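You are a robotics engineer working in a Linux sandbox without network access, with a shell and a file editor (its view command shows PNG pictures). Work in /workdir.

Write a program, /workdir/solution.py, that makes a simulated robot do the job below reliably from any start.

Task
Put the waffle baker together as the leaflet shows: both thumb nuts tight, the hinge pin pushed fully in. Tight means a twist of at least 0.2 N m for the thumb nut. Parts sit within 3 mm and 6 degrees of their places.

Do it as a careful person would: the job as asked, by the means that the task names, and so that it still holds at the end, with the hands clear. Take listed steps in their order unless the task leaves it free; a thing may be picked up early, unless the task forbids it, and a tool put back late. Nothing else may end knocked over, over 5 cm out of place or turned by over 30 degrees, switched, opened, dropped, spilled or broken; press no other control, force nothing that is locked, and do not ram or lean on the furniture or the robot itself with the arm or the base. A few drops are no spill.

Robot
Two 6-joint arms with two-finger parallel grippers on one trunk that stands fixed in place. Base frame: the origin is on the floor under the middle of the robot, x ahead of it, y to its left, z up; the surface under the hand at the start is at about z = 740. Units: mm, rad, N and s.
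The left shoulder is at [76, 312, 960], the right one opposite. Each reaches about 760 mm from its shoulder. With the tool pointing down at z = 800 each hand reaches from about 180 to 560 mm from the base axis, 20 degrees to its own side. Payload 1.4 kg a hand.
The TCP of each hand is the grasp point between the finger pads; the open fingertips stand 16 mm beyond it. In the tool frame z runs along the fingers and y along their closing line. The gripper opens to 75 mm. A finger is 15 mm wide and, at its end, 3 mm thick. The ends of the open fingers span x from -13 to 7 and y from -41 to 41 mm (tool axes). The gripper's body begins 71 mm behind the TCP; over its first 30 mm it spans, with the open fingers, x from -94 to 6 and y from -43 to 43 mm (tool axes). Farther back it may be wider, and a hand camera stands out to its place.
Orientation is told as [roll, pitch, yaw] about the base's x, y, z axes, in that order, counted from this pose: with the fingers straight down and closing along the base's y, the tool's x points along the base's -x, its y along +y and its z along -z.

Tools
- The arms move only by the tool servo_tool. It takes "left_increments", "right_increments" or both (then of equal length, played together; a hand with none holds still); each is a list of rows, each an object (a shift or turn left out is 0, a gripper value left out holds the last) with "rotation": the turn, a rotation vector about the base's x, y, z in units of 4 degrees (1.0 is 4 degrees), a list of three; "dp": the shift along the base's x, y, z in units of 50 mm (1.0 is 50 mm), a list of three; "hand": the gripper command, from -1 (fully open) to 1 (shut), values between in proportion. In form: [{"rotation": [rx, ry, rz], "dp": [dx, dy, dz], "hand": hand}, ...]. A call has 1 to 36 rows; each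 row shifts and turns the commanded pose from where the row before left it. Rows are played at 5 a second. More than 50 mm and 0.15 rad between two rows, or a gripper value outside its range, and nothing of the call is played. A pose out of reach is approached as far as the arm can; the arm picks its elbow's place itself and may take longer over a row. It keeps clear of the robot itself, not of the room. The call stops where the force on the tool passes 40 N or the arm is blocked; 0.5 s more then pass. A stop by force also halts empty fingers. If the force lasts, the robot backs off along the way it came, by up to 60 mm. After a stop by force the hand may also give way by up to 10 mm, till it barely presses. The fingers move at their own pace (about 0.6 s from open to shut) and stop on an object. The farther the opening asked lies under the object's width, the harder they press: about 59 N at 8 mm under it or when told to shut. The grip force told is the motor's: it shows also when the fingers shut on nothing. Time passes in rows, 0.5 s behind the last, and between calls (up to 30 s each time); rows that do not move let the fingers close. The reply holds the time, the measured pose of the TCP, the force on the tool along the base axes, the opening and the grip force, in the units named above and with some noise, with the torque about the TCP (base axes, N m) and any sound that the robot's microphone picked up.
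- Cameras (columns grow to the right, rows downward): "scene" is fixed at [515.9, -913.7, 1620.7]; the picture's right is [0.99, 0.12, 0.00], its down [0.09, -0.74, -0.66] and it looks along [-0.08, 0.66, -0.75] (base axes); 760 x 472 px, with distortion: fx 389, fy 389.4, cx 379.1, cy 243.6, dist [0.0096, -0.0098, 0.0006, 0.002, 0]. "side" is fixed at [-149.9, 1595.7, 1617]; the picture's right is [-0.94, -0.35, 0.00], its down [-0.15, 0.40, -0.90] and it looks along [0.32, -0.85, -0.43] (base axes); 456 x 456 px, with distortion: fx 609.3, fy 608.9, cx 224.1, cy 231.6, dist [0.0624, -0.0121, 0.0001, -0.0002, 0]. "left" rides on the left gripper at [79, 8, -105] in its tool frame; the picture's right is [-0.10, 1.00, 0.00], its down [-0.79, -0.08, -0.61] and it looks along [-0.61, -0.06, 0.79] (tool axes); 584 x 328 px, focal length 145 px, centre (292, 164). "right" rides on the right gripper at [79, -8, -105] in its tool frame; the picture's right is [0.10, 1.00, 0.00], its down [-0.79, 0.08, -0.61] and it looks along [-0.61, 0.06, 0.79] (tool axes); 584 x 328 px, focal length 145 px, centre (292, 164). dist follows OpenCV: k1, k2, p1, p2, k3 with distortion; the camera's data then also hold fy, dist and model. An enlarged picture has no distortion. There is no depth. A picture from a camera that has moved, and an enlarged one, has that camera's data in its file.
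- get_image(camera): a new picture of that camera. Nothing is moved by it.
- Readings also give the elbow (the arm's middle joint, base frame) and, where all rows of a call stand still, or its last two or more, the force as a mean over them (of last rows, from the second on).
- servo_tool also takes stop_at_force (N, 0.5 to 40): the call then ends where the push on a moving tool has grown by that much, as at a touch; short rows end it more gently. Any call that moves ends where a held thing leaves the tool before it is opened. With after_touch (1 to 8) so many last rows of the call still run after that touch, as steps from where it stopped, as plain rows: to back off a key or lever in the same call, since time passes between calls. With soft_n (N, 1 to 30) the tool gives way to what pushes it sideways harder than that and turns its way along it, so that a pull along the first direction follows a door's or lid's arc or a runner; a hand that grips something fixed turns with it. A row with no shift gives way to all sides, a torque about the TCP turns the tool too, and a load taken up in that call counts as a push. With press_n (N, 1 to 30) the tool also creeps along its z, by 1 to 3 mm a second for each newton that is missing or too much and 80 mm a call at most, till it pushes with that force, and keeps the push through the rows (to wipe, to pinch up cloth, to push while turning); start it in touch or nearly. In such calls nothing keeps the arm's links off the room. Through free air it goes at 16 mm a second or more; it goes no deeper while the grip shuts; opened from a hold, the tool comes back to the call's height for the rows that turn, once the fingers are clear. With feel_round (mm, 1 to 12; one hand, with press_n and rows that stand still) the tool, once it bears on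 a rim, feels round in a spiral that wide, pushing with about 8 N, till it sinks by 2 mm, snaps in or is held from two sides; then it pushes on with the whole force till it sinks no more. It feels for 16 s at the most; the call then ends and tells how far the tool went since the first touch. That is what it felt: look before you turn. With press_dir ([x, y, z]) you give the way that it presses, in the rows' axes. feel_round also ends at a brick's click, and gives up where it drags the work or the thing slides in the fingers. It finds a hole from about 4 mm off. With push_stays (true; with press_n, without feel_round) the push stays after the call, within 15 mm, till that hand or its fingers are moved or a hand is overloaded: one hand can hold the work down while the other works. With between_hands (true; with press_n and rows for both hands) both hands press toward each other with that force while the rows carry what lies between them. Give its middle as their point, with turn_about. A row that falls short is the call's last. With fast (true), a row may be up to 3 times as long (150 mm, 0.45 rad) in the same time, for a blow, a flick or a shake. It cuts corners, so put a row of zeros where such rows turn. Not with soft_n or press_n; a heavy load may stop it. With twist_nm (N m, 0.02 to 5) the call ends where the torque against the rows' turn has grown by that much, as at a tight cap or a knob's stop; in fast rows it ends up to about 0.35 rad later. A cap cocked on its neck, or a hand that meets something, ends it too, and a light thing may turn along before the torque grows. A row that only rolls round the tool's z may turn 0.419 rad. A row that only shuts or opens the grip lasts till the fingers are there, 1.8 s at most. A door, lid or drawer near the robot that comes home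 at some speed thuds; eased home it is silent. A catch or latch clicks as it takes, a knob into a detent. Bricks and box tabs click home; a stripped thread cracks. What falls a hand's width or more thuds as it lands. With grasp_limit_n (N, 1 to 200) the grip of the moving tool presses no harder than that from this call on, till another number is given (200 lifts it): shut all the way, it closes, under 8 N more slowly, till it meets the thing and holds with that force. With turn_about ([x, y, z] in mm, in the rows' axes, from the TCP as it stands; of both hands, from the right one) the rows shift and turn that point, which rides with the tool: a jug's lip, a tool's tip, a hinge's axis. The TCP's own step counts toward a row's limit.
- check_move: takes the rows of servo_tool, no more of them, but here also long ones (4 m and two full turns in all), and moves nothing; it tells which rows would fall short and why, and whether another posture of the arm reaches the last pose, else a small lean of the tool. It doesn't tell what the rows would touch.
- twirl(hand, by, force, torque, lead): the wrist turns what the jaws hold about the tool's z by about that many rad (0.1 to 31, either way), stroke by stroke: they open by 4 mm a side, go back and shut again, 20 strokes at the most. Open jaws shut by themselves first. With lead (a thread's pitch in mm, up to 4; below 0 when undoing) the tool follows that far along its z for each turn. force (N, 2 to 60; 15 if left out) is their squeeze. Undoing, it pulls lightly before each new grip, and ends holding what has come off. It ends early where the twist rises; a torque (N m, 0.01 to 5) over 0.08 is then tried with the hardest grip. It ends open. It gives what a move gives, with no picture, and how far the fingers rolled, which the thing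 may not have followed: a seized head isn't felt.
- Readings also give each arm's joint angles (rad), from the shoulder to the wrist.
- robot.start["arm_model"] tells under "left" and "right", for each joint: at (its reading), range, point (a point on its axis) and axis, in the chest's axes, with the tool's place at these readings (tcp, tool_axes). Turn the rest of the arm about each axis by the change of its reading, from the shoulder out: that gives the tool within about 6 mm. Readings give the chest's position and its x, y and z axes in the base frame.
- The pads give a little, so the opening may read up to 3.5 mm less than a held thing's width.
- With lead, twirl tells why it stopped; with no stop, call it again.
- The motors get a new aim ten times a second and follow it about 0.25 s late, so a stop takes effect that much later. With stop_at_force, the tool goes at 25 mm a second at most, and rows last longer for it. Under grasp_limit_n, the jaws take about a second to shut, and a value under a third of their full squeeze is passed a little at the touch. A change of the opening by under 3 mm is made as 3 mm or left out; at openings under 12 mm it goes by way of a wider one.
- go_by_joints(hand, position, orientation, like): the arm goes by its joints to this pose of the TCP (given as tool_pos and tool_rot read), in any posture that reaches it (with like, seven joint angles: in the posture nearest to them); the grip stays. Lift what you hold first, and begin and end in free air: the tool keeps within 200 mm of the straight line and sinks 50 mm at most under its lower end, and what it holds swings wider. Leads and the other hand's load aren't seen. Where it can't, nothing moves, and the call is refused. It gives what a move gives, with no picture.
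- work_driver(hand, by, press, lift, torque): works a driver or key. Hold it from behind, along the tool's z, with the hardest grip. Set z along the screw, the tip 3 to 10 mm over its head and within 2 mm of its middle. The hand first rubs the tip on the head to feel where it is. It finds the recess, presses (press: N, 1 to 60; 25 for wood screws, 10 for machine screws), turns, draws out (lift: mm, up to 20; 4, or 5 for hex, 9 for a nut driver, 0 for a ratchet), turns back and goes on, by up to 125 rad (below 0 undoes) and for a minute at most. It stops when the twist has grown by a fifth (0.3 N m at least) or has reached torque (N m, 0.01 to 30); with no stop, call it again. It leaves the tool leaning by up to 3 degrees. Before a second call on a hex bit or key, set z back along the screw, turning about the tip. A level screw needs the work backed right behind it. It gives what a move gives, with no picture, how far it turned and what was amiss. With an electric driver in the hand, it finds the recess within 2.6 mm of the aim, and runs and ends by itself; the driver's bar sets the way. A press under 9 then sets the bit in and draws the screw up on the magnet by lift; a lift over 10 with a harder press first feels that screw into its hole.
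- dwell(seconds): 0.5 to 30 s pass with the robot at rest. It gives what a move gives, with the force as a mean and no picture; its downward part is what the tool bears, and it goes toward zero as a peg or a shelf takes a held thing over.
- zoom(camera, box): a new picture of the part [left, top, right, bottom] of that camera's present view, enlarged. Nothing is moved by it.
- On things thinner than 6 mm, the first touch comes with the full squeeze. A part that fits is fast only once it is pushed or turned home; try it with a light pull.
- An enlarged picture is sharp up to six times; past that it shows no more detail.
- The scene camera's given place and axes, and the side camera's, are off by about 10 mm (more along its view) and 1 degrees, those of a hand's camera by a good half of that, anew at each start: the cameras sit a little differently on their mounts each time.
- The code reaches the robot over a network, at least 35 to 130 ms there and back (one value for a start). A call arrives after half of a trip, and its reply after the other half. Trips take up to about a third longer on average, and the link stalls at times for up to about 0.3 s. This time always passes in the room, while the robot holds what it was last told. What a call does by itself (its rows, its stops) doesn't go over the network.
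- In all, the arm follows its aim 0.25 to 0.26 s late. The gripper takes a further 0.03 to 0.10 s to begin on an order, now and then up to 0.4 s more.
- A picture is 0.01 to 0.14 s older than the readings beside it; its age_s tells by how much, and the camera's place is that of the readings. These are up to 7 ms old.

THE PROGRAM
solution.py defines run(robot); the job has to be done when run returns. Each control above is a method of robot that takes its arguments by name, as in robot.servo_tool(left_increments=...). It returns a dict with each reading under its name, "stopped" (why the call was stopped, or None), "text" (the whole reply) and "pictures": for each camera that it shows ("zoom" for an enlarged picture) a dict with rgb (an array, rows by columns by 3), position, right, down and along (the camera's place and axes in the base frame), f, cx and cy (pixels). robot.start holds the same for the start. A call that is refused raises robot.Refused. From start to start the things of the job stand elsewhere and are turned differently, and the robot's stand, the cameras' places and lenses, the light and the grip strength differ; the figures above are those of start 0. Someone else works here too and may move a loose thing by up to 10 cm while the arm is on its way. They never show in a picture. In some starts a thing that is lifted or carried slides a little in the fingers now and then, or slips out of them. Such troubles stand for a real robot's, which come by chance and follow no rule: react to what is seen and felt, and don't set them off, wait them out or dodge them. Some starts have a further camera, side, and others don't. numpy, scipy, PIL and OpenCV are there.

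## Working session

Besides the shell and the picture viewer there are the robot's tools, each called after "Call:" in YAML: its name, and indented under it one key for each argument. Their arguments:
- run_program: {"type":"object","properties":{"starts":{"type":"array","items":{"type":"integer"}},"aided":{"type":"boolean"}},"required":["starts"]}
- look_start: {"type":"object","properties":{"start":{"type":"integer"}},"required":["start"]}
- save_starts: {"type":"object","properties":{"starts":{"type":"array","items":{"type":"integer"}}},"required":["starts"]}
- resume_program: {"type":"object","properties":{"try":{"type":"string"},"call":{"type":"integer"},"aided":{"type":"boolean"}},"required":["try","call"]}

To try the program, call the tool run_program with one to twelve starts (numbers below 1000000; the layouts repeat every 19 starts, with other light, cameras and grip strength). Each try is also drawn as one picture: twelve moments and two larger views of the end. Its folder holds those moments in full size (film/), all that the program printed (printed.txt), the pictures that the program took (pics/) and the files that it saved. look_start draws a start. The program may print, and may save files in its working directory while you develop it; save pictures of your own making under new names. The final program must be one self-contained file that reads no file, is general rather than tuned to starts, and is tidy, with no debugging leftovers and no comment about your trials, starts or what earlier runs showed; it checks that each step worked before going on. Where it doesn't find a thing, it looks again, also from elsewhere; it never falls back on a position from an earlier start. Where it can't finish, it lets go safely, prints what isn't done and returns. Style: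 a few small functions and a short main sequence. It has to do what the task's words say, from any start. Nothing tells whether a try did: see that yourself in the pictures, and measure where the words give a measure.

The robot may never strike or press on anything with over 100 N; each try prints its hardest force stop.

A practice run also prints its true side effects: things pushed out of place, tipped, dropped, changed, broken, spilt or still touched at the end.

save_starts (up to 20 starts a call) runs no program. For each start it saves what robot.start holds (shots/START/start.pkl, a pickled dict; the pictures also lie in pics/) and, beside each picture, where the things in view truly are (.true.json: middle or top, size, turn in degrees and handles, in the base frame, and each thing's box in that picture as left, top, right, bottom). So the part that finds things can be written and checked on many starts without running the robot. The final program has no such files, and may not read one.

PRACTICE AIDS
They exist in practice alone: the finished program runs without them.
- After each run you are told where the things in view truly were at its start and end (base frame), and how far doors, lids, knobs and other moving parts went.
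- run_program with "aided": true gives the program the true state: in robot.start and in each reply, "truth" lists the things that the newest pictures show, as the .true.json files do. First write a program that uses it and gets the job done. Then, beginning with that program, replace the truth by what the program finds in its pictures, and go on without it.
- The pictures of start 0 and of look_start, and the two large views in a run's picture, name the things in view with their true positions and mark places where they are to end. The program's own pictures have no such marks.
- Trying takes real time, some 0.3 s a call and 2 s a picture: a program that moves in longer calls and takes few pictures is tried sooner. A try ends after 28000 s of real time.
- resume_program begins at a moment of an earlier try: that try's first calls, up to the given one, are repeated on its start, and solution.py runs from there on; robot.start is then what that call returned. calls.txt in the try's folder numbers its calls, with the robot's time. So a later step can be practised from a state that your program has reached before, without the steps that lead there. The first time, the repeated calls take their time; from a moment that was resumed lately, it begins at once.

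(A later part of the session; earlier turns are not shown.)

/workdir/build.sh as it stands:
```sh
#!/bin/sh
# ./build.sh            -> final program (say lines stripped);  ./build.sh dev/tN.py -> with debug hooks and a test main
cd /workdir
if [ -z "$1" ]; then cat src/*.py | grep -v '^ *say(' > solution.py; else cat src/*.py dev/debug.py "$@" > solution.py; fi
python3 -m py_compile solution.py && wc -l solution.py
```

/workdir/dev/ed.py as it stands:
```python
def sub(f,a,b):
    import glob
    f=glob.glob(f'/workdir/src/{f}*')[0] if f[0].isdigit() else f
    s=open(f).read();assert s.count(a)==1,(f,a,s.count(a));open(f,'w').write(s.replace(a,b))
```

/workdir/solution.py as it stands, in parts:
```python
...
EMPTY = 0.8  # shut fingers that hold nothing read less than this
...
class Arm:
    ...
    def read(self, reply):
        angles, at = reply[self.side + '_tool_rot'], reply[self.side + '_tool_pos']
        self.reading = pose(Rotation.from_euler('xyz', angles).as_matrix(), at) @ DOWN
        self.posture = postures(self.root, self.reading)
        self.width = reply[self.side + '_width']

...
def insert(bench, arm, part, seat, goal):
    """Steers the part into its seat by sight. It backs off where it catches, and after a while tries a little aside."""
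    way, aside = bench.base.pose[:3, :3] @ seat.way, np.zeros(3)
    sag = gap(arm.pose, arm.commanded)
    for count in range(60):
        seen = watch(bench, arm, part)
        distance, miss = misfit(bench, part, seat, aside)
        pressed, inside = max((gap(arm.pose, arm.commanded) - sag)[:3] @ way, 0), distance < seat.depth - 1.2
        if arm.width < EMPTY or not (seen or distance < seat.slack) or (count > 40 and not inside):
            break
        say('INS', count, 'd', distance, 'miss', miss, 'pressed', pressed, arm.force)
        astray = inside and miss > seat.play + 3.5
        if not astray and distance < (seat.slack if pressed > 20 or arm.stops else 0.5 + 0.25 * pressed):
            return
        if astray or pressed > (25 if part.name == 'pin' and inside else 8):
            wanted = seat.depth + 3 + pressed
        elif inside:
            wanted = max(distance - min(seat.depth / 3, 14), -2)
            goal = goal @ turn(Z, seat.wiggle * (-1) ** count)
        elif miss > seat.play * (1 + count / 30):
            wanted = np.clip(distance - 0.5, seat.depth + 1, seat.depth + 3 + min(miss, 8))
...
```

```bash
cd /workdir && cat src/60_looking.py src/70_planning.py src/75_finding.py
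```

```text
# ---------------------------------------------------------------- looking for the parts

SMALL = ('nut', 'pin')
ON_PLATE, ON_GRID = 22, 64
# A nut stands upright or, after a fall, leans on its boss and its rim, lies on its side or stands on its head.
LIES = {'nut': [shift(), shift(-8, 0, 6.2) @ turn(Y, 51 * DEG), shift(-12, 0, 13.1) @ turn(Y, 90 * DEG),
                shift(z=19) @ turn(Z, 210 * DEG) @ DOWN],
        'pin': [shift(z=9.6) @ turn(Y, 5.3 * DEG)]}


def rests(part, step, tumbled):
    """The poses in which a part can lie on the table under the origin, turned in steps of so many degrees."""
    return np.concatenate([shift(z=TABLE) @ spins(step if part.matters[5] or abs(lie[2, 2]) < 0.9 else 360) @ lie
                           for lie in LIES.get(part.name, [shift()])[:4 if tumbled else 1]])


def slide(view, camera, part, places, reach):
    """Slides the part over the table round each of the places. Gives where it matches best for each, the best first."""
    step, blur = (2.5, 1.5) if part.name in SMALL else (4, 3)
    shifts, found = np.array(list(itertools.product(*[np.arange(-reach, reach + 1, step)] * 2, [0]))), []
    for place in places:
        guess, own = inv(camera) @ place, shifts @ place[:3, :3]
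        points, normals = view.edges(part.shape, guess)
        if view.shows(part.shape, guess) > 0.6:
            some = slice(None, None, len(points) // 160 + 1)
            merit = view.agreement(guess, points[some], normals[some], np.c_[own, 0 * own], blur)
            merit = merit + 0.6 * view.contrast(part.shape, guess, own)
            found.append((merit.max(), shift(*shifts[merit.argmax()]) @ place))
    return [place for _, place in sorted(found, key=lambda entry: -entry[0])]


def distinct(places, count):
    kept, lever = [], (40, 0, 40)
    for place in places:
        if len(kept) < count and all(norm(apply(place, lever) - apply(other, lever)) > 20 for other in kept):
            kept.append(place)
    return kept


def level(bench, part, spot):
    """How far over the table a loose part lies at this spot: a small one may have fallen onto the baker."""
    if part.name not in SMALL or not part.mishaps:
        return 0
    x, y, _ = apply(inv(bench.base.pose), spot)
    return ON_GRID if np.hypot(x, y) < 68 else ON_PLATE * (abs(x + 16) < 134 and abs(y) < 118)


def berths(bench, part, eye, peak):
    """Where a part can be, without being hidden, that seems to lie at this peak on the table."""
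    middle = np.r_[peak[:2, 3], TABLE + 12]
    for height in (0, ON_PLATE, ON_GRID):
        spot = middle + (eye - middle) * height / (eye - middle)[2]
        hidden = (other.shape.hides(apply(inv(other.pose), [spot]), apply(inv(other.pose), eye), skin=-2)
                  for other in bench.others(part))
        if level(bench, part, spot) == height and not any(hidden):
            yield shift(*spot[:2], height)


def candidate(bench, view, camera, part, cells):
    """The best match for the part in these cells of the table: its quality and the pose."""
    tumbled, found = part.name == 'nut' and part.mishaps > 0, [(0, shift())]
    coarse = rests(part, {'nut': 45, 'pin': 60, 'board': 90}.get(part.name, 360), tumbled)
    peaks = slide(view, camera, part, [shift(*cell) @ rest for cell in cells for rest in coarse], 30)
    places = [part.pose] if part.known else []
    for berth in distinct((berth for peak in peaks for berth in berths(bench, part, camera[:3, 3], peak)), 4):
        places += distinct(slide(view, camera, part, berth @ rests(part, 6, tumbled), 20), 8 if tumbled else 2)
    for place in places:
        quality, seen, _ = fit(view, part.shape, inv(camera) @ place, np.diag(doubt((6, 6, 9), 4) ** 2))
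        whole = view.shows(part.shape, seen) > (0.95 if part.name in SMALL else 0.6)
        sight = unit(gap(camera, place)[:3])
        taken = any(other.name == part.name and norm(np.cross(gap(other.pose, place)[:3], sight)) < 20
                    for other in bench.others(part))
        by_edge = part is bench.pin and bench.base.shape.distance(apply(inv(bench.base.pose), place[:3, 3])) < 18
        if whole and not taken and view.contrast(part.shape, seen, np.zeros((1, 3))) > 0.15:
            found.append((quality - 0.07 * by_edge, pose((camera @ seen)[:3, :3], place[:3, 3])))
    # A nut that hides its boss has fewer edges to match, and so has to match them better.
    return max(found, key=lambda entry: entry[0] - 0.11 * tumbled * max(entry[1][2, 2], 0))


class Bench:
    """The robot's arms and the parts, as far as they are known."""

    def __init__(self, robot):
        self.robot, self.belief = robot, Belief()
        self.left, self.right = self.arms = [Arm(robot, self.belief, side) for side in ('left', 'right')]
        self.left.other, self.right.other = self.right, self.left
        shapes = [('base', base_shape()), ('board', board_shape()), ('ring', ring_shape()), ('grid', grid_shape()),
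                  ('lid', lid_shape()), ('pin', pin_shape()), ('nut', nut_shape()), ('nut', nut_shape())]
        self.parts = [Part(self.belief, *entry) for entry in shapes]
        self.base, self.board, self.ring, self.grid, self.lid, self.pin, *self.nuts = self.parts
        self.fingers = Part(self.belief, 'fingers', None)

    def others(self, *parts):
        return [part for part in self.parts if part.known and part not in parts]

    def nearest_arm(self, point):
        return self.left if point[1] > 0 else self.right

    def load(self, arm):
        return next((part for part in self.others() if part.holder is arm), None)

    def baker(self, *but):
        """The base and what is mounted on it."""
        return [part for part in self.others(*but) if self.base in (part, part.holder)]


def observe(bench, arm, view, part):
    """Fits a part in a picture, near where it is thought to be, and learns from it. Tells whether it is there."""
    def in_camera():
        return inv(arm.camera) @ part.pose

    def attempt():
        spread = bench.belief.spread(in_camera) + view.bias(part.shape, in_camera(), others)
        return *fit(view, part.shape, in_camera(), spread, others), spread

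    others = [(other.shape, inv(arm.camera) @ other.pose) for other in bench.others(part)]
    found, cov = attempt(), bench.belief.cov.copy()
    if found[0] < SURE and part in bench.others(bench.base) and part.holder in (None, arm):
        part.loosen(doubt(4, 10) if part.held else doubt((8, 8, 1), (1, 1, 6)))
        slid = attempt()
        if slid[0] > max(found[0], SEEN) + 0.05:
            found = slid
        else:
            bench.belief.cov = cov
    if found[0] > SEEN:
        bench.belief.learn(in_camera, *found[1:])
    return found[0] > SEEN


def look(bench, arm, *parts, at=None):
    """One picture of these parts, or of these points. Gives the parts that were seen."""
    view = arm.snap(np.concatenate([part.frame(12) for part in parts]) if at is None else at)
    parts = sorted(parts, key=lambda part: (part.held, -len(view.edges(part.shape, inv(arm.camera) @ part.pose)[0])))
    return [part for part in parts if observe(bench, arm, view, part)]


def calibrate(bench, arm):
    """The outline of the fingers tells where the camera sits on the hand."""
    bench.fingers.expect(arm.pose, doubt(0.7, 0.7), arm)
    for width in (75, 35):
        arm.grip(width)
        bench.fingers.shape = finger_shape(arm.width)
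        view = arm.snap(around(apply(arm.pose, bench.fingers.shape.edges[:, :3]), 4), masked=False)
        observe(bench, arm, view, bench.fingers)


# ---------------------------------------------------------------- moving through free air

def hand_spheres(width):
    """Points with radii that cover the fingers, the gripper's body, the wrist and the camera."""
    rows = [np.linspace([*corners[a], 0], [*corners[b], 0], 6) for corners in fingers(width)
            for a, b in ((0, 1), (1, 2), (3, 4), (4, 5), (3, 6), (0, 9), (5, 8), (4, 9))]
    rows += [np.linspace([x, -36, -79, 9], [x, 36, -79, 9], 5) for x in (-1, -30, -58, -87)]
    rows += [np.linspace([-44, 0, -115, 36], [-44, 0, -230, 45], 4),
             np.linspace([10, 0, -125, 12], [88, 0, -116, 24], 4)]
    return np.concatenate(rows)


def arm_spheres(arm, tool, hand=hand_spheres(40)):
    """The hand and the forearm, in the room."""
    elbow, wrist = (frame[:3, 3] for frame in joint_frames(arm.root, arm.posture_for(tool))[2:4])
    return np.r_[np.c_[apply(tool, hand[:, :3]), hand[:, 3]], np.linspace([*elbow, 70], [*wrist, 60], 5)]


def part_spheres(part, place=np.eye(4)):
    edges = part.shape.edges[::len(part.shape.edges) // 80 + 1]
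    return np.c_[apply(place, edges[:, :3]), abs(edges[:, 9])]


def body_shape():
    """The slab that the arms stand on."""
    shape = Shape()
    shape.box((-80, -455, 805), (178, 455, 885))
    for y in (-300, 300):
        shape.rod((60, y, 885), 140, 65)
    return shape


def clearance(bench, places, spheres, skip=None):
    """For each pose of the spheres, how far they stay from things, and how far above the table."""
    points = spheres[:, :3] @ np.swapaxes(places[..., :3, :3], -1, -2) + places[..., None, :3, 3]
    free = body_shape().distance(points)
    for part in bench.others(skip):
        if not part.held:
            own = apply(inv(part.pose), points)
            near = (abs(own) < abs(part.shape.edges[:, :3]).max(0) + 60).all(-1)
            free[near] = np.minimum(free[near], part.shape.distance(own[near]))
    if bench.base.known:
        x, y, z = np.moveaxis(apply(inv(bench.base.pose), points), -1, 0)
        from_leaflet = np.max([0.82 * (134 - x) + 0.57 * z, abs(y) - 320, abs(z - 155) - 120], 0)
        free = np.minimum(free, from_leaflet)
    return (free - spheres[:, 3]).min(-1), (points[..., 2] - spheres[:, 3]).min(-1) - TABLE


def travel(bench, arm, target, width=None):
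    """Up, across as low as is safe, and down to a pose in free air."""
    start, load, spheres, lowest = arm.pose, bench.load(arm), hand_spheres(max(arm.width, width or 0)), 65
    if np.min(clearance(bench, target[None], spheres, load)) < -4:
        raise Trouble(f'there is no room for the {arm.side} hand')
    if load:
        spheres, lowest = np.r_[spheres, part_spheres(load, inv(start) @ load.pose)], 15 if load.name in SMALL else 110
    for height in min(start[2, 3], target[2, 3]) + np.arange(0, 260, 10):
        ends = [arm.posture_for(shift(z=max(height - end[2, 3], 0)) @ end) for end in (start, target)]
        free, above = clearance(bench, arm.sweep(*ends, fineness=2), spheres)
        if free.min() > 22 and above.min() > lowest:
            break
    sag = postures(arm.root, arm.aim) - arm.posture
    stops = sag + [arm.posture_for(start), *ends, arm.posture_for(target)]
    if arm.glide(*np.concatenate([arm.sweep(a, b)[1:] for a, b in zip(stops, stops[1:])]), pace=34, width=width):
        raise Trouble(f'the {arm.side} hand was stopped on its way')


def park(bench, arm):
    home = shift(300, 430 * arm.sign, 1000) @ turn(Z, 0.5 * arm.sign) @ turn(Y, -0.2) @ DOWN
    if norm(gap(arm.pose, home)[:3]) > 40:
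        travel(bench, arm, home)


def vantage(bench, arm, points, distance, swerve=0, lean=0, busy=()):
    """A pose from which the camera sees the points beside the fingers, as nearly as asked as there is room for.

    It keeps clear of the other arm, also when that goes on to the busy poses.
    """
    spot, hand = np.mean(points, 0), hand_spheres(40)
    facing = np.arctan2(*(spot - arm.root)[1::-1]) + swerve * DEG
    choices = np.array(list(itertools.product((0, -20, 20, -40, 40), range(-30, 70, 5), (distance, distance + 60))))
    tools = np.array([shift(*spot) @ turn(Z, facing + aside * DEG) @ turn(Y, -degrees * DEG) @ DOWN
                      @ shift(0.2 * far - 79, 0, 105 - far) for aside, degrees, far in choices])
    other = np.concatenate([arm_spheres(arm.other, tool) for tool in (arm.other.pose, *busy)])
    apart = np.array([(cdist(own[:, :3], other[:, :3]) - own[:, 3:] - other[:, 3]).min()
                      for own in (arm_spheres(arm, tool) for tool in tools)])
    ease = np.min([joint_room(postures(arm.root, tools)) / 0.2, clearance(bench, tools, hand)[0] / 25, apart / 55], 0)
    eyes = (tools @ arm.mount)[:, :3, 3]
    solids = [(part.shape, inv(part.pose)) for part in bench.baker() if part.name not in SMALL]
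    solids.append((body_shape(), shift()))
    hidden = sum(np.any([shape.hides(apply(back, eyes), apply(back, point), skin=-3) for shape, back in solids], 0)
                 for point in points)
    departure = abs(choices - [0, lean, distance]) @ [0.002, 0.001, 0.001]
    return tools[(np.minimum(ease, 1) - 0.1 * hidden - departure).argmax()]


# ---------------------------------------------------------------- finding the parts

SPOTS = np.array([(x, side * y, TABLE) for side in (1, -1) for x, y in (
    (530, 60), (500, 260), (520, 500), (320, 500), (330, 300), (330, 90), (640, 200), (640, 420), (430, 620),
    (180, 70), (180, 230), (180, 390), (190, 560))])


def lay(bench, part, place):
    """Notes that a part lies about there. A small one may lie on the board, or against it, or askew on the baker."""
    axis, board, height = 2 if part.name == 'nut' else 0, bench.board, level(bench, part, place[:3, 3])
    rest = max(rests(part, 2, True), key=lambda rest: rest[:, axis] @ place[:, axis])
    part.expect(shift(*gap(rest, place)[:2], height) @ rest, doubt((8, 8, 0.3), (0.2, 0.2, 5)))
    off_board = board.known and board.shape.distance(apply(inv(board.pose), part.frame(0))).min() > 12
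    if height:
        part.loosen(doubt((0, 0, 3), 6))
    elif part.name in SMALL and not off_board:
        part.loosen(doubt((0, 0, 6), (0, 12 * (part is bench.pin), 0)))


def face(bench, arm, spot, distance, swerve):
    park(bench, arm.other)
    travel(bench, arm, vantage(bench, arm, spot + hoop(20, 0, 4), distance, swerve), width=0)


def spot_parts(bench, parts, spot, swerve, distance, reach):
    """Looks at the table round a spot, and notes which of the parts lie there."""
    arm = bench.nearest_arm(spot)
    face(bench, arm, spot, distance, swerve)
    cells = spot + np.array(list(itertools.product(*[np.arange(-300, 301, 60)] * 2, [0])))
    cells = cells[norm(cells - spot, axis=1) < reach + 30]
    view = arm.snap(spot + np.r_[hoop(reach * (1.4 if bench.base in parts else 0.8), 0), hoop(35, 35)])
    for part in bench.others(*parts):
        if not part.holder and part.name not in SMALL and view.shows(part.shape, inv(arm.camera) @ part.pose) > 0.4:
            observe(bench, arm, view, part)
    for part in parts:
        quality, place = candidate(bench, view, arm.camera, part, cells[:, :2])
        if not part.known or norm(gap(part.pose, place)[:3]) > 0.1:
            lay(bench, part, place)
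        if quality < (0.28 if part.name in SMALL else 0.33) or not observe(bench, arm, view, part):
            part.anchor = None


def confirm(bench, part, swerve):
    """Looks again from nearer, straight at the place where the part has just been seen."""
    distance, reach = {'base': (440, 200), 'nut': (200, 55), 'pin': (230, 105)}.get(part.name, (360, 160))
    spot = np.r_[part.pose[:2, 3], TABLE + level(bench, part, part.pose[:3, 3])]
    spot_parts(bench, [part], spot, swerve, distance, reach)


def survey(bench, parts, first):
    """Looks over the table from a first spot outward, and then again from other sides, until the parts are found."""
    first = np.r_[first[:2], TABLE]
    for swerve, spot in itertools.product((0, -30), sorted([first, *SPOTS], key=lambda spot: norm(spot - first))):
        missing = [part for part in parts if not part.known]
        if missing:
            spot_parts(bench, missing, spot, swerve, *(440, 200) if spot[0] > 310 else (230, 140))
        for part in missing:
            if part.known:
                confirm(bench, part, swerve + 25)


def find_all(bench):
    survey(bench, [bench.base], (540, 10))
    if not bench.base.known:
        raise Trouble('the base is nowhere to be seen')
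    survey(bench, [bench.lid, bench.grid], apply(bench.base.pose, (-50, -360, 0)))
    survey(bench, [bench.ring, bench.board, *bench.nuts, bench.pin], apply(bench.base.pose, (-80, 350, 0)))
    bench.nuts.sort(key=lambda nut: -nut.pose[1, 3] if nut.known else 0)
    say('FOUND', [p.name for p in bench.parts if p.known])


def look_again(bench, part, sigma):
    """Looks for a part that may have shifted, ever more widely and from three sides. Tells whether it is there."""
    first, landmarks = bench.nearest_arm(part.pose[:3, 3]), [] if part is bench.base else bench.baker(part)
    for arm, swerve, wider in ((first, 0, 0.3), (first, 25, 1), (first.other, 0, 1)):
        face(bench, arm, part.pose[:3, 3], 240 if part.name in SMALL else 400, swerve)
        part.loosen(wider * sigma)
        if part in look(bench, arm, *landmarks, part, at=part.frame(20 + wider * sigma[0])):
            return True
    return False
```

```bash
cd /workdir && cat src/80_routes.py; cat ins.sh s.sh lg.sh
```

```text
# ---------------------------------------------------------------- choosing grasps and places

PAD = np.array([(x, 0, z) for x in range(-60, 8) for z in range(-20, 17) if z < 23.5 + 1.1 * x and z < 15.3 + 0.11 * x]
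               + [(-13, 0, 16)])


def pinch(lean, depth):
    """The tool, closing along y and leaning toward x, with the origin between its pads and its tips this far below."""
    tool = turn(Y, -lean * DEG) @ DOWN
    pad = apply(tool, PAD)
    level = pad[:, 2].min() + depth
    return shift(-pad[abs(pad[:, 2] - level) < 1.5, 0].mean(), 0, -level) @ tool


class Grasps:
    """Ways to hold a part: poses of the tool in its frame, how thick it is there, and how wide to open."""

    def __init__(self, places, leans, depth, thickness, opening):
        pinches = [pinch(lean, depth) for lean in leans]
        self.tools = np.array([place @ tool for place in places for tool in pinches])
        self.costs = np.tile([((lean - 10) / 60) ** 2 + max(lean - 42, 0) / 10 for lean in leans], len(places))
        self.thickness, self.opening = thickness, opening


class Seat:
    """Where a part belongs on the base, and how it gets there.

    It comes in along `way` and is guided over the last `depth` mm; by then its `marks` must be in line within `play`.
    It is turned to and fro by `wiggle` as it goes in, and may be let go with `slack` mm of the way left.
    """

    def __init__(self, goals, way, depth, marks, play, wiggle=0, slack=1.5):
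        self.goals, self.way, self.depth, self.marks = goals, way, depth, marks
        self.play, self.wiggle, self.slack = play, wiggle, slack

    def before(self, distance):
        return shift(*-distance * self.way)


FLIPS = spins(180)
GRASPS = {
    # by its wall
    'ring': [Grasps([spin @ shift(0, 85.5, 13) @ flip for spin in spins(15) for flip in FLIPS],
                    range(0, 51, 10), 8.5, 3, 20)],
    # by one of its ribs
    'grid': [Grasps([spin @ shift(x, 0, 13) for spin in spins(90) for x in (-19, 14)], range(0, 51, 10), 3, 3.4, 7.5)],
    # by its handle
    'lid': [Grasps(shift(6, 0, 54) @ FLIPS, range(-10, 61, 5), 10, 20.5, 40)],
    # by its rim as it stands, by its rim when it has tumbled, and by its faces
    'nut': [Grasps(spins(15) @ shift(z=13), range(-40, 51, 5), 8, 26, 42),
            Grasps([shift(z=12) @ over @ flip for over in spins(90, Y)[1:] for flip in FLIPS],
                   range(-40, 51, 10), 4.5, 26, 42),
            Grasps(shift(z=9.5) @ turn(Y, -np.pi / 2) @ turn(Z, np.pi / 2) @ FLIPS, range(20, 56, 5), 4.5, 19, 36)],
    # by its head from above, by its head from the side, and by its shaft
    'pin': [Grasps(shift(-3) @ FLIPS, range(-40, 51, 5), 6.5, 17, 29),
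            Grasps([shift(-1) @ turn(X, roll * DEG) @ flip for roll in (-30, -20, -10, 10, 20, 30) for flip in FLIPS],
                   range(-20, 31, 10), 5, 17, 26),
            Grasps(shift(26) @ FLIPS, range(-10, 31, 10), 4.5, 7, 17)],
}
RING_SEAT = Seat(shift(z=22) @ spins(15), unit(0.06 * X - Z), 68, np.array([0 * Z, 40 * Z]), 2.5)
GRID_SEAT = Seat(shift(z=50) @ spins(180), -Z, 24, STUDS * [1, 1, 0], 0.9)
NUT_SEATS = [Seat(shift(0, y, 66) @ spins(15), -Z, 8, np.zeros((1, 3)), 0.6, wiggle=20 * DEG) for y in STUDS[:, 1]]
LID_SEAT = Seat(shift(z=63) @ spins(360), -Z, 21, np.array([0 * Z, 30 * Z, [100, 0, 15]]), 1.1)
PIN_SEAT = Seat(shift(*HINGE - 11 * Y) @ turn(Z, np.pi / 2) @ spins(5, X),
                Y, 56, np.array([0 * X, PIN_TIP]), 1.3, slack=35)


def strain(bench, arm, tools, part, width):
    """A cost for each pose of the tool: it grows near the joints' limits and near things, and is infinite beyond."""
    room = joint_room(postures(arm.root, tools) - arm.errors)
    cost = np.interp(room, [0.03, 0.12, 0.3, 1], [2, 0.6, 0.1, 0], left=np.inf)
    batches = np.array_split(tools[cost < np.inf], np.sum(cost < np.inf) // 3000 + 1)
    free, above = np.hstack([clearance(bench, batch, hand_spheres(width), part) for batch in batches])
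    cost[cost < np.inf] += (np.interp(free, [-4, 1, 4, 12], [6, 2, 0.3, 0], left=np.inf)
                            + np.interp(above, [-4, 1], [2, 0], left=np.inf))
    return cost


def free_places(bench, part):
    """Poses on the table where the part can be put down for a new grasp, and a cost for each."""
    step = 50 if part.name in SMALL else 70
    spots = [part.pose[:2, 3], *itertools.product(range(270, 560, step), range(-420, 421, step))]
    places = np.concatenate([shift(*spot) @ rests(part, 30, part.pose[2, 2] < 0.7) for spot in spots])
    cost = np.interp(clearance(bench, places, part_spheres(part), part)[0], [12, 50], [0.3, 0], left=np.inf)
    cost += sum(norm(places[:, :3, 3] - end.pose[:3, 3], axis=1) for end in (part, bench.base)) / 3000
    best = np.argsort(cost)[:min(np.sum(cost < np.inf), 800)]
    return places[best], cost[best]


class Route:
    """The cheapest way to bring a part to its seat, with up to two stops on the table to change hands or grasp."""

    def __init__(self, bench, part, seat):
        self.bench, self.part, self.seat = bench, part, seat
        self.stops, stop_costs = free_places(bench, part)
        holds = list(itertools.product(bench.arms, GRASPS[part.name]))
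        here, at_stops, at_seat = (np.hstack(costs) for costs in zip(*(self.costs(*hold) for hold in holds)))
        holding = np.hstack([0.7 + grasps.costs for _, grasps in holds])
        holding += 0.15 * part.mishaps * RANDOM.random(len(holding))
        onward = holding + at_seat
        for _ in range(2):
            self.after_stops = stop_costs + (at_stops + onward).min(1)
            onward = holding + np.minimum(at_seat, (at_stops + self.after_stops[:, None]).min(0))
        if (here + onward).min() == np.inf:
            raise Trouble(f'the {part.name} is out of reach')
        choices = [(arm, grasps, tool) for arm, grasps in holds for tool in grasps.tools]
        self.arm, self.grasps, self.grasp = choices[(here + onward).argmin()]

    def costs(self, arm, grasps):
        """What each of the grasps costs where the part lies, at each stop and at the seat."""
        here = [self.lying(arm, self.part.pose @ grasps.tools, width) for width in (grasps.opening, grasps.thickness)]
        at_stops = self.lying(arm, self.stops[:, None] @ grasps.tools, grasps.opening)
        return np.max(here, 0), at_stops, self.seating(arm, grasps.tools, grasps.thickness).min(0)

    def lying(self, arm, tools, width):
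        can_lift = joint_room(postures(arm.root, shift(z=50) @ tools) - arm.errors) > 0.03
        return np.where(can_lift, strain(self.bench, arm, tools, self.part, width), np.inf)

    def seating(self, arm, holds, thickness):
        seat = self.seat
        places = [seat.before(seat.depth + 15) @ seat.goals]
        places += [seat.goals @ turn(Z, angle) for angle in {seat.wiggle, -seat.wiggle}]
        costs = strain(self.bench, arm, (self.bench.base.pose @ places)[:, :, None] @ holds, self.part, thickness + 4)
        finger_ahead = abs((seat.goals[0] @ holds)[:, :3, 1] @ seat.way) > 0.7
        return np.where(finger_ahead, np.inf, costs.max(0))

    def next_place(self):
        """For the part as it now lies in the hand: its goal on the base (None if it has to stop first), and the stop.

        A part that the hand cannot set down properly is let go just over the table.
        """
        hold = inv(self.part.pose) @ self.arm.pose
        goals = self.seating(self.arm, hold[None], self.grasps.thickness)[:, 0]
        stops = self.lying(self.arm, self.stops @ hold, self.grasps.opening) + np.minimum(self.after_stops, 99)
        goal = self.seat.goals[goals.argmin()] if goals.min() < stops.min() else None
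        if stops.min() < np.inf:
            return goal, self.stops[stops.argmin()]
        tools = np.array([shift(*stop[:2, 3], TABLE + 30) for stop in self.stops]) @ turn(Y, -15 * DEG) @ DOWN
        return goal, tools[self.lying(self.arm, tools, self.grasps.opening).argmin()] @ inv(hold)
#!/bin/sh
echo "== $1"; grep -E ' (INS|SHORT|STOP|PRINT|HELD|ROUTE)' runs/$1/log.txt | awk -v a=$2 -v b=$3 '{n=substr($1,2)+0} n>=a&&n<=b' | awk '$2=="INS"{printf "%.1f/%.1f/%.0f ", $5,$7,$9; next}{print substr($0,1,90)}'; echo
python3 /workdir/sum.py $1 | sed 's/the held thing left the tool/LEFT/g; s/<c[0-9]* the \(left\|right\) hand was stopped on its way.>//g; s/ (\(left\|right\) hand)//g; s/the force on the tool changed by as much as was asked/TOUCH/g; s/(the readings are from after the stop)//g'
#!/bin/sh
# lg.sh RUN FROM TO [exclude regex]
awk -v a=$2 -v b=$3 '{n=substr($1,2)+0} n>=a&&n<=b' /workdir/runs/$1/log.txt | grep -Ev " (TEXT|${4:-zzz})[ *]" | sed 's/ tilt / t/' | cut -c1-140
```

```bash
cd /workdir && ./ins.sh 034_start62 440 700; ./ins.sh 034_start75 450 640; ./lg.sh 034_start62 452 520 | head -90
```

```text
== 034_start62
c445 HELD 19.90 [0.6 0.1 0.2 -0.8 -0.9 1.2]
33.8/4.0/0 29.0/0.4/1 24.5/0.8/1 23.0/1.3/2 22.6/0.8/2 21.3/0.8/3 19.8/1.9/3 16.5/6.7/5 26.2/2.2/3 25.0/1.8/2 25.1/1.1/3 20.8/1.4/1 20.2/0.8/3 19.6/2.5/4 17.6/4.6/7 14.6/6.0/9 25.1/1.1/3 22.2/1.4/3 19.8/0.8/3 18.1/1.6/7 16.4/5.5/9 23.1/2.0/1 24.4/0.9/3 20.7/2.9/3 22.7/1.8/4 21.2/2.0/5 21.3/1.6/5 21.1/1.7/7 18.3/2.6/6 13.5/2.7/7 13.2/3.6/15 12.9/26.2/0 12.9/27.1/2 12.5/25.7/3 12.6/25.5/3 11.2/25.9/2 10.1/26.8/0 11.1/26.4/1 10.8/26.9/1 12.9/25.4/2 13.6/24.8/3 12.1/25.3/2 13.7/24.4/3 12.0/25.7/2 13.3/24.8/3 13.3/24.9/3 13.2/25.1/3 10.9/25.9/1 13.5/24.8/3 10.5/26.2/1 14.3/24.1/3 12.6/25.5/3 12.4/25.1/2 11.1/27.2/1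 14.9/24.9/4 12.5/25.5/2 9.4/26.6/0 13.5/24.2/3 10.9/25.8/1 11.2/27.8/1 c631 PRINT Mishap: the lid has not gone in.
c646 ROUTE lid right [1.3 0 61.5 0 -25 0]
c658 HELD 19.90 [0.4 0.4 0 0.4 -0.3 -0.4]
35.6/4.6/0 28.1/3.0/0 29.6/0.6/2 23.8/0.3/1 21.9/0.9/2 20.6/2.1/3 20.7/1.0/1 17.9/0.9/1 11.1/1.3/2 4.4/0.5/2 0.7/0.4/4 c699 ROUTE pin left [1.7 2.1 11.8 10.2 -9.8 178.2]

== 034_start75
71.7/5.6/0 66.3/2.5/1 61.9/1.8/1 61.4/1.8/2 60.8/2.6/2 59.7/0.3/2 57.2/3.2/1 57.8/1.9/2 57.6/0.7/2 54.7/1.0/2 42.2/1.0/3 28.1/1.0/3 14.2/1.1/3 2.6/6.8/5 59.4/7.2/3 59.0/4.0/3 58.4/1.2/2 58.1/0.9/3 57.8/1.3/4 57.9/2.4/6 57.9/1.8/6 58.1/0.7/8 58.0/1.0/10 58.6/2.6/4 59.2/0.8/3 58.2/2.4/4 58.0/2.1/4 55.8/0.9/4 55.7/1.7/6 55.5/3.5/8 55.4/3.3/7 57.0/3.0/7 58.1/0.9/7 58.1/1.0/10 58.3/4.4/3 58.5/4.5/3 58.4/1.0/3 57.9/0.8/4 58.0/1.4/6 56.9/2.0/6 56.1/3.0/8 c580 PRINT Mishap: the pin has not gone in.
c596 ROUTE pin right [-1 0 10.6 0 5 180]
c609 HELD 15.60 [0.1 0.5 1 0.1 2.2 0]
75.6/6.0/0 64.5/1.0/0 59.9/1.3/0 58.1/1.5/0 57.2/1.0/0 55.5/1.8/1 54.8/2.4/1 55.2/1.5/0 55.1/1.0/1 
c452 o213 l grid q0.46 n134 inn [0 -0.2 -0.2 0.1 0 0] at [1 -0.9 50.3 0 0.1 -0.2] 
c452 o213 l base q0.46 n42 inn [0.3 0.1 -0.5 0.1 0 0] at [519.9 -152.7 740 0.1 0 -7] 
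c452 o213 l ring q0.54 n28 inn [-0.3 0.3 0.3 0 0 0] at [-0.1 -0.5 22.3 0.1 0 -0.2] 
c452 o213 l nut q0.00 n0 inn [0 0 0 0 0 0] at [-0.5 -99.9 60.7 -0.4 0 -59.4] 
c452 o213 l nut q0.60 n30 inn [-0.2 -0.2 0.4 -0.1 0 0] at [0.2 100.2 60.4 0.3 0.1 -37.8] 
c452 o213 l lid* q0.29 n188 inn [-0.6 0.8 0.1 -0.5 -0.3 0] at [-4 -0.1 97.3 -1 0.8 0.2] 
c452 INS 0 d 33.78 miss 4.00 pressed 0.00 [4.5 1.2 -4.5]
c454 o214 r grid q0.45 n37 inn [0.2 0.4 -0.4 0.1 -0.1 -0.1] at [1 -0.9 50.3 0 0.1 -0.2] 
c454 o214 r base q0.46 n27 inn [0.5 -0.1 -0.2 -0.1 -0.1 0.2] at [519.9 -152.8 740 0.1 0 -7] 
c454 o214 r ring q0.60 n47 inn [-0.3 0 0.6 0 0 0] at [-0.2 -0.4 22.3 0.1 0 -0.2] 
c454 o214 r nut q0.48 n45 inn [0.3 2.7 -2.9 0.6 0 0] at [0.1 100.2 60.4 0.3 0 -37.8] 
c454 o214 r nut q0.51 n50 inn [-1 -0.5 1.5 0.1 -0.6 -0.1] at [-0.6 -99.9 60.7 -0.4 -0.1 -59.4] 
c454 o214 r lid* q0.49 n134 inn [-0.3 0 0 0.1 0.2 -0.1] at [-0.2 -0.3 92.1 -0.5 0.1 -0.1] 
c455 o215 l grid q0.48 n123 inn [0.1 -0.1 0 0 0 0] at [0.9 -0.9 50.3 0 0.1 -0.3] 
c455 o215 l base q0.46 n41 inn [0.6 -0.2 -0.6 0 0 0] at [519.9 -152.8 740 0.1 0 -7] 
c455 o215 l ring q0.55 n30 inn [-0.3 0.2 0.3 0 0 0] at [-0.2 -0.4 22.4 0.1 0 -0.2] 
c455 o215 l nut q0.00 n0 inn [0 0 0 0 0 0] at [-0.6 -100 60.7 -0.4 -0.1 -59.4] 
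c455 o215 l nut q0.62 n41 inn [-1 -0.3 0.8 -0.3 0.1 0] at [0.1 100.2 60.4 0.3 0 -37.8] 
c455 o215 l lid* q0.33 n187 inn [-0.4 0.5 0 -0.3 -0.2 -0.1] at [-0.2 -0.3 92 -0.7 0 -0.1] 
c455 INS 1 d 29.00 miss 0.39 pressed 0.81 [6 2.4 -5]
c457 o216 r grid q0.48 n35 inn [0 0 -0.4 0 0 -0.1] at [0.9 -0.9 50.3 0 0.1 -0.3] 
c457 o216 r base q0.51 n28 inn [0.1 -0.1 0.1 0 0 0] at [519.8 -152.9 740 0.1 0 -7] 
c457 o216 r ring q0.59 n49 inn [-0.1 0.1 0.9 0 0 0] at [-0.2 -0.4 22.4 0.1 0 -0.2] 
c457 o216 r nut q0.52 n54 inn [-0.9 -0.4 1.3 -0.1 -0.5 0] at [-0.6 -100 60.7 -0.4 -0.2 -59.4] 
c457 o216 r nut q0.47 n46 inn [0.1 2 -2.2 0.2 0.1 0] at [0 100.2 60.4 0.3 0.1 -37.8] 
c457 o216 r lid* q0.48 n132 inn [-0.1 0 0.2 0.1 0.1 0] at [-0.7 -0.2 87.6 0.2 0.1 -0.1] 
c458 o217 l grid q0.40 n111 inn [0.1 -0.1 0.1 0 -0.1 0] at [0.9 -0.9 50.3 0 0.1 -0.3] 
c458 o217 l base q0.44 n43 inn [0.3 -0.1 -0.4 0 0 0] at [519.8 -152.9 740 0.1 0 -7] 
c458 o217 l ring q0.57 n33 inn [-0.2 0.2 0.3 0 0 0] at [-0.2 -0.4 22.4 0 0 -0.2] 
c458 o217 l nut q0.00 n0 inn [0 0 0 0 0 0] at [-0.6 -100 60.8 -0.4 -0.2 -59.4] 
c458 o217 l nut q0.65 n52 inn [-0.7 -0.2 0.7 -0.2 0.1 0] at [0 100.1 60.5 0.3 0.1 -37.8] 
c458 o217 l lid* q0.32 n189 inn [-0.4 0.5 0.1 -0.3 -0.2 -0.1] at [-0.6 -0.2 87.5 0 0 -0.2] 
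c458 INS 2 d 24.51 miss 0.78 pressed 1.26 [6.8 2.6 -5.6]
c460 o218 r grid q0.47 n37 inn [-0.2 -0.1 -0.7 0 0 -0.1] at [0.9 -0.9 50.3 0 0.1 -0.3] 
c460 o218 r base q0.52 n28 inn [0.3 -0.3 -0.1 0 -0.1 0] at [519.8 -152.9 740 0.1 0 -7] 
c460 o218 r ring q0.57 n49 inn [-0.2 0 0.7 0 0 0] at [-0.2 -0.3 22.4 0 0 -0.2] 
c460 o218 r nut q0.52 n54 inn [-0.9 -0.3 1 0.2 -0.4 0] at [-0.6 -99.9 60.8 -0.4 -0.2 -59.4] 
c460 o218 r nut q0.47 n49 inn [0.1 2.9 -3 0.5 -0.1 0] at [0 100.2 60.5 0.3 0 -37.8] 
c460 o218 r lid* q0.47 n133 inn [-0.2 0 0.2 0.2 0.2 -0.1] at [-0.1 -0.8 86.1 0.3 0.1 -0.2] 
c461 o219 l grid q0.39 n109 inn [0.1 -0.1 0.2 0 0 0.1] at [0.8 -0.9 50.3 0 0.1 -0.3] 
c461 o219 l base q0.45 n43 inn [0.1 0.1 -0.2 0 0 0] at [519.8 -152.9 740 0.1 0 -7] 
c461 o219 l ring q0.58 n34 inn [-0.2 0.2 0.3 0 0 0] at [-0.2 -0.4 22.4 0 0 -0.2] 
c461 o219 l nut q0.00 n0 inn [0 0 0 0 0 0] at [-0.6 -99.9 60.8 -0.4 -0.2 -59.4] 
c461 o219 l nut q0.64 n54 inn [-1.3 -0.3 1.1 -0.2 0.2 0] at [-0.1 100.1 60.5 0.3 0.1 -37.8] 
c461 o219 l lid* q0.32 n189 inn [-0.5 0.5 0.1 -0.2 -0.2 0] at [0 -0.8 85.9 0.1 -0.1 -0.3] 
c461 INS 3 d 22.96 miss 1.26 pressed 1.72 [5.3 3 -4.9]
c463 o220 r grid q0.47 n38 inn [-0.4 1.3 0 0.1 0 0.1] at [0.8 -0.9 50.3 0 0.1 -0.3] 
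c463 o220 r base q0.52 n27 inn [-0.2 -0.1 0.1 0 0 0.1] at [519.8 -152.9 740 0.1 0 -7] 
c463 o220 r ring q0.57 n50 inn [-0.3 0.2 0.9 0 0 0] at [-0.2 -0.3 22.4 0 0 -0.2] 
c463 o220 r nut q0.51 n56 inn [-0.8 -0.2 1.2 0.3 -0.5 0] at [-0.6 -99.9 60.8 -0.4 -0.3 -59.4] 
c463 o220 r nut q0.47 n49 inn [-0.1 1.9 -2 0.4 -0.1 0] at [-0.1 100.1 60.5 0.3 0.1 -37.8] 
c463 o220 r lid* q0.47 n132 inn [-0.2 0 0.3 0.2 0.2 0] at [0.1 -0.7 85.6 0.1 0 0] 
c464 o221 l grid q0.38 n107 inn [-0.1 0.1 0.3 0 0 0.1] at [0.8 -0.9 50.3 0 0.1 -0.3] 
c464 o221 l base q0.43 n45 inn [0.3 -0.1 -0.3 0 0 0] at [519.8 -152.9 740 0.1 0 -7] 
c464 o221 l ring q0.55 n35 inn [-0.2 0.2 0.2 0 0 0] at [-0.2 -0.3 22.5 0 0 -0.2] 
c464 o221 l nut q0.00 n0 inn [0 0 0 0 0 0] at [-0.6 -99.9 60.8 -0.4 -0.3 -59.4] 
c464 o221 l nut q0.64 n56 inn [-1.1 -0.2 0.9 -0.2 0.2 0] at [-0.1 100.1 60.5 0.3 0.1 -37.8] 
c464 o221 l lid* q0.33 n189 inn [-0.3 0.3 0 -0.2 -0.2 -0.1] at [0.2 -0.8 85.5 0 -0.1 0] 
c464 INS 4 d 22.59 miss 0.80 pressed 1.91 [1.9 0.1 -3.8]
c466 o222 r grid q0.47 n38 inn [-0.3 0.6 -0.7 0 0 0] at [0.8 -0.9 50.3 0 0.1 -0.3] 
c466 o222 r base q0.50 n27 inn [0.1 -0.2 -0.1 -0.1 0 0.1] at [519.8 -152.9 740 0.1 0 -7] 
c466 o222 r ring q0.57 n51 inn [-0.2 0.1 0.7 0 0 0] at [-0.2 -0.3 22.5 0 0 -0.2] 
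c466 o222 r nut q0.54 n59 inn [-0.4 -0.1 0.6 0.2 -0.3 0] at [-0.6 -99.9 60.8 -0.4 -0.3 -59.4] 
c466 o222 r nut q0.49 n49 inn [0 2.6 -2.7 0.4 0 0] at [-0.1 100.1 60.5 0.4 0.1 -37.8] 
c466 o222 r lid* q0.46 n132 inn [-0.2 0 0.3 0.1 0.2 0.1] at [0.5 -0.7 84.3 0.1 -0.1 0] 
c467 o223 l grid q0.33 n101 inn [-0.1 0 0.2 0 0 0] at [0.8 -0.9 50.3 0 0.1 -0.3] 
c467 o223 l base q0.43 n45 inn [-0.2 0.1 0 0 0 0] at [519.8 -152.9 740 0.1 0 -7] 
c467 o223 l ring q0.57 n35 inn [-0.1 0 0.1 0 0 0] at [-0.2 -0.3 22.5 0 0 -0.2] 
c467 o223 l nut q0.00 n0 inn [0 0 0 0 0 0] at [-0.6 -99.9 60.8 -0.3 -0.3 -59.4] 
c467 o223 l nut q0.63 n57 inn [-1.7 -0.4 1.1 -0.2 0.3 0] at [-0.1 100.1 60.5 0.3 0.1 -37.8] 
c467 o223 l lid* q0.34 n188 inn [-0.3 0.4 0 -0.2 -0.2 0] at [0.6 -0.6 84.2 0 -0.2 0] 
c467 INS 5 d 21.28 miss 0.83 pressed 2.58 [0.1 0 -5.3]
c469 o224 r grid q0.51 n39 inn [-0.1 0.5 -0.3 0 0 0] at [0.8 -0.9 50.4 0 0.1 -0.3] 
c469 o224 r base q0.50 n28 inn [0.1 -0.2 0 -0.1 0 0] at [519.8 -152.9 740 0.1 0 -7] 
c469 o224 r ring q0.59 n48 inn [-0.2 0.1 0.5 0 0 0] at [-0.2 -0.3 22.5 0 0 -0.2] 
c469 o224 r nut q0.55 n65 inn [-0.1 0 0.4 0.2 -0.4 0] at [-0.6 -99.9 60.8 -0.3 -0.4 -59.4] 
c469 o224 r nut q0.48 n51 inn [0 2.5 -2.6 0.2 0 0] at [-0.1 100.2 60.5 0.4 0.1 -37.8] 
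c469 o224 r lid* q0.47 n132 inn [-0.2 0 0.3 0.2 0.1 0] at [1.9 0 82.7 0 -0.1 0] 
c470 o225 l grid q0.30 n100 inn [0 -0.1 0.1 -0.1 0 0] at [0.8 -0.9 50.4 0 0.1 -0.3] 
c470 o225 l base q0.44 n43 inn [0.2 0.1 -0.4 0 0 0] at [519.8 -152.9 740 0.1 0 -7.1] 
c470 o225 l ring q0.59 n34 inn [-0.1 0.1 0.1 0 0 0] at [-0.2 -0.3 22.5 0 0 -0.2] 
c470 o225 l nut q0.00 n3 inn [0 0 0 0 0 0] at [-0.6 -99.9 60.8 -0.3 -0.4 -59.4] 
c470 o225 l nut q0.63 n59 inn [-1.7 -0.3 1.1 0 0.4 0] at [-0.1 100.1 60.6 0.4 0.1 -37.8] 
c470 o225 l lid* q0.33 n189 inn [-0.2 0.2 -0.1 -0.2 -0.3 -0.1] at [1.9 0 82.6 -0.1 -0.3 0] 
c470 INS 6 d 19.75 miss 1.94 pressed 3.25 [-8.3 -2.7 -4.5]
c472 o226 r grid q0.42 n56 inn [0.4 -1 -0.6 -0.1 -0.1 -0.2] at [0.8 -0.9 50.4 0 0.1 -0.3] 
c472 o226 r base q0.51 n29 inn [0.2 -0.4 -0.2 0 0 -0.2] at [519.8 -152.9 740 0.1 0 -7.1] 
c472 o226 r ring q0.57 n49 inn [-0.1 0 0.3 0 0 0] at [-0.3 -0.3 22.5 0 0 -0.2] 
c472 o226 r nut q0.48 n56 inn [0.1 1.7 -1.8 0.3 0.3 0] at [-0.2 100.2 60.6 0.4 0.1 -37.8] 
c472 o226 r nut q0.55 n73 inn [-0.7 -0.1 0.8 0.1 -0.3 0] at [-0.6 -99.9 60.9 -0.3 -0.4 -59.4] 
```

```bash
cd /workdir && ./lg.sh 034_start62 470 560 'zzz' | grep -E 'r lid|INS' | cut -c1-125 | head -70
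```

```text
c470 INS 6 d 19.75 miss 1.94 pressed 3.25 [-8.3 -2.7 -4.5]
c472 o226 r lid* WIDE q0.44 n124 inn [1.9 0.6 -0.1 0.7 -1.9 0] at [6.3 1.6 78.1 1 -2.7 0] 
c473 INS 7 d 16.50 miss 6.68 pressed 5.23 [0.3 -0.4 -0.4]
c475 o228 r lid* q0.47 n124 inn [0.1 0 0.2 0.1 -0.1 0] at [-2 -0.2 89.1 0.1 -0.3 0.1] 
c476 INS 8 d 26.16 miss 2.16 pressed 3.11 [-5.8 -2.2 -6.1]
c478 o230 r lid* q0.50 n123 inn [0.1 0.1 0 0.2 -0.3 -0.1] at [-1.4 -0.2 87.7 0.1 -0.6 0] 
c479 INS 9 d 25.00 miss 1.75 pressed 2.32 [-4.8 -2.1 -5.1]
c481 o232 r lid* q0.46 n121 inn [0 0 0.1 0.1 -0.2 0] at [1.2 0.4 87.9 0.4 -0.5 -0.1] 
c482 INS 10 d 25.09 miss 1.14 pressed 2.79 [-6.2 -2.7 -6.7]
c484 o234 r lid* q0.42 n123 inn [0.1 0.1 0 0.3 -0.2 -0.1] at [-1 -0.5 83.7 0.1 0.1 -0.2] 
c485 INS 11 d 20.77 miss 1.37 pressed 1.30 [4.6 1.6 -3.5]
c487 o236 r lid* q0.40 n123 inn [0 0.1 0.1 0.2 -0.1 0] at [0.8 0.2 83 0.2 -0.3 0.1] 
c488 INS 12 d 20.19 miss 0.75 pressed 2.65 [-3.4 -1.8 -3.9]
c490 o238 r lid* q0.42 n122 inn [0.4 0.1 -0.1 0.2 -0.5 0] at [2.3 0.8 82.1 0.3 -0.8 0] 
c491 INS 13 d 19.58 miss 2.51 pressed 4.01 [-8.4 -2.3 -4.9]
c493 o240 r lid* q0.42 n121 inn [1.3 0 0.1 0.3 -0.7 0] at [4.2 1.3 79.9 0.3 -1.3 0.2] 
c494 INS 14 d 17.59 miss 4.58 pressed 7.48 [-2.9 -1.7 -0.7]
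c496 o242 r lid* WIDE q0.46 n133 inn [3.6 0.2 -0.1 0.4 -3.3 -0.2] at [5.7 1.3 75.5 0.8 -4.1 0] 
c497 INS 15 d 14.64 miss 6.01 pressed 9.00 [-8.7 -2.9 4.1]
c499 o244 r lid* q0.39 n131 inn [0.2 0 0.2 0.1 0 0] at [0.6 -0.9 87.8 -0.3 -0.7 -0.1] 
c500 INS 16 d 25.11 miss 1.09 pressed 3.22 [-5.2 -1.5 -6.9]
c502 o246 r lid* q0.38 n130 inn [0 0.1 0.2 0.1 0.2 0] at [0.8 0 85.1 -0.1 -0.2 -0.2] 
c503 INS 17 d 22.21 miss 1.43 pressed 2.60 [-9.3 -2.7 -7]
c505 o248 r lid* q0.39 n129 inn [0 0.1 0.2 0.1 0 0] at [0.1 0.5 82.7 -0.1 -0.1 -0.2] 
c506 INS 18 d 19.75 miss 0.82 pressed 2.65 [-4.6 -1.2 -6.8]
c508 o250 r lid* q0.34 n130 inn [0.3 0 0.1 0.1 -0.3 -0.1] at [1.6 1.2 80.7 0 -0.7 -0.3] 
c509 INS 19 d 18.15 miss 1.57 pressed 6.86 [-10.2 -3.6 -3.4]
c511 o252 r lid* WIDE q0.42 n112 inn [4.3 0.1 0.5 -0.8 -5.1 2.1] at [5.1 1.8 76.1 -0.6 -5.6 2.2] 
c512 INS 20 d 16.38 miss 5.52 pressed 8.52 [1.7 1.2 1.5]
c514 o254 r lid* q0.49 n111 inn [0.1 0 0.2 -0.1 -0.2 0.1] at [2 0.9 85.6 -0.3 -1.4 0.9] 
c515 INS 21 d 23.08 miss 2.03 pressed 0.86 [10.8 4.5 -4.8]
c517 o256 r lid* q0.48 n111 inn [-0.1 0 0.3 0 0 0] at [0.6 0.3 86.7 0 -1 0.5] 
c518 INS 22 d 24.35 miss 0.95 pressed 2.71 [-3.4 -0.7 -6.2]
c520 o258 r lid* q0.47 n114 inn [-0.1 0.1 -0.1 0 0.2 0.1] at [-2.3 -1.3 83.7 0 0.1 0.3] 
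c521 INS 23 d 20.67 miss 2.91 pressed 2.86 [6.6 2.7 -4.2]
c523 o260 r lid* q0.47 n113 inn [0 0 0 0 0.1 0.1] at [-1.1 -1.2 85.6 0 -0.1 0.2] 
c524 INS 24 d 22.73 miss 1.84 pressed 3.69 [-4.7 -1.7 -6.6]
c526 o262 r lid* q0.49 n112 inn [0.2 0.1 0.1 0 0 0.1] at [-1.2 -1.3 84 0 -0.2 0.2] 
c527 INS 25 d 21.17 miss 2.05 pressed 4.72 [4.9 2.5 0.2]
c529 o264 r lid* q0.48 n114 inn [0 0 0 -0.1 0.1 0.1] at [-0.9 -1.2 84.4 -0.1 0 0] 
c530 INS 26 d 21.31 miss 1.55 pressed 4.93 [-6.3 -1.4 -4.3]
c532 o266 r lid* q0.50 n113 inn [0.1 0 0.1 0 0.1 0.1] at [-0.9 -1 83.7 -0.1 -0.3 -0.1] 
c533 INS 27 d 21.06 miss 1.67 pressed 6.54 [-4.3 -0.8 -1.8]
c535 o268 r lid* q0.44 n116 inn [2.5 -0.1 -0.4 0 -1.6 0] at [-1.3 -1.1 80.2 0.4 -1.3 0] 
c536 INS 28 d 18.31 miss 2.60 pressed 5.88 [5.2 3.6 2.3]
c538 o270 r lid* WIDE q0.41 n101 inn [6 0.1 0.1 0.1 -4.3 0.1] at [0.7 -1.6 73.7 0.7 -5 -0.1] 
c539 INS 29 d 13.48 miss 2.73 pressed 7.20 [7.4 3.2 6.7]
c541 o272 r lid* q0.47 n96 inn [0.7 -0.2 -0.4 -0.2 -0.7 0] at [-0.1 -1.8 73.4 1.2 -4.8 0] 
c542 INS 30 d 13.15 miss 3.58 pressed 14.77 [-5.4 -1 10.6]
c544 o274 r lid* WIDE q0.50 n91 inn [3.5 0.1 -0.7 0.1 -4.7 -0.1] at [-19.4 -14.2 73.1 -0.7 -5.1 -0.1] 
c545 INS 31 d 12.87 miss 26.17 pressed 0 [5.5 1.6 -6.2]
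c547 o276 r lid* q0.57 n91 inn [-0.3 0 0.6 0 0.5 0.1] at [-20.8 -13.4 73.2 0.4 -4.6 -0.1] 
c548 INS 32 d 12.86 miss 27.07 pressed 1.59 [10 4 -5.2]
c550 o278 r lid* q0.56 n95 inn [-0.1 0 -2.1 0 0.1 0.1] at [-20.6 -10.6 73.9 1.5 -4.8 0.1] 
c551 INS 33 d 12.50 miss 25.74 pressed 2.82 [-3 -0.7 -5.6]
c553 o280 r lid* q0.59 n94 inn [-0.1 0 -0.5 0 0.5 0] at [-20.2 -10.3 73.3 1.8 -4.9 0] 
c554 INS 34 d 12.62 miss 25.53 pressed 2.88 [1.8 1 -4.7]
c556 o282 r lid* q0.60 n93 inn [-0.1 0 0.1 0 0.5 0] at [-20.7 -10.4 71.7 1.7 -4.7 0] 
c557 INS 35 d 11.16 miss 25.95 pressed 1.69 [3.9 0.4 -5.5]
c559 o284 r lid* q0.61 n93 inn [-0.2 0 0.2 0 0.5 0] at [-22 -9.6 70.7 2 -4.5 -0.3] 
c560 INS 36 d 10.09 miss 26.76 pressed 0.39 [2.5 1.2 -6.2]
```

```bash
cd /workdir && python3 - <<'EOF'
exec(open('/workdir/dev/ed.py').read())
sub('85', """        if arm.width < EMPTY or not (seen or distance < seat.slack) or (count > 40 and not inside):
            break
""", """        if arm.width < EMPTY or not (seen or distance < seat.slack) or (miss > 18 if inside else count > 40):
            break
""")
sub('85', "        astray = inside and miss > seat.play + 3.5\n", "        astray = inside and miss > seat.play + 3.3 + 0.1 * seat.slack\n")
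EOF
./build.sh && grep -n 'say\|debug\|open(\|imwrite' solution.py; awk 'length>120' solution.py; python3 -m pyflakes solution.py 2>/dev/null; cp solution.py dev/final_a.py
```

```text
1445 solution.py
```

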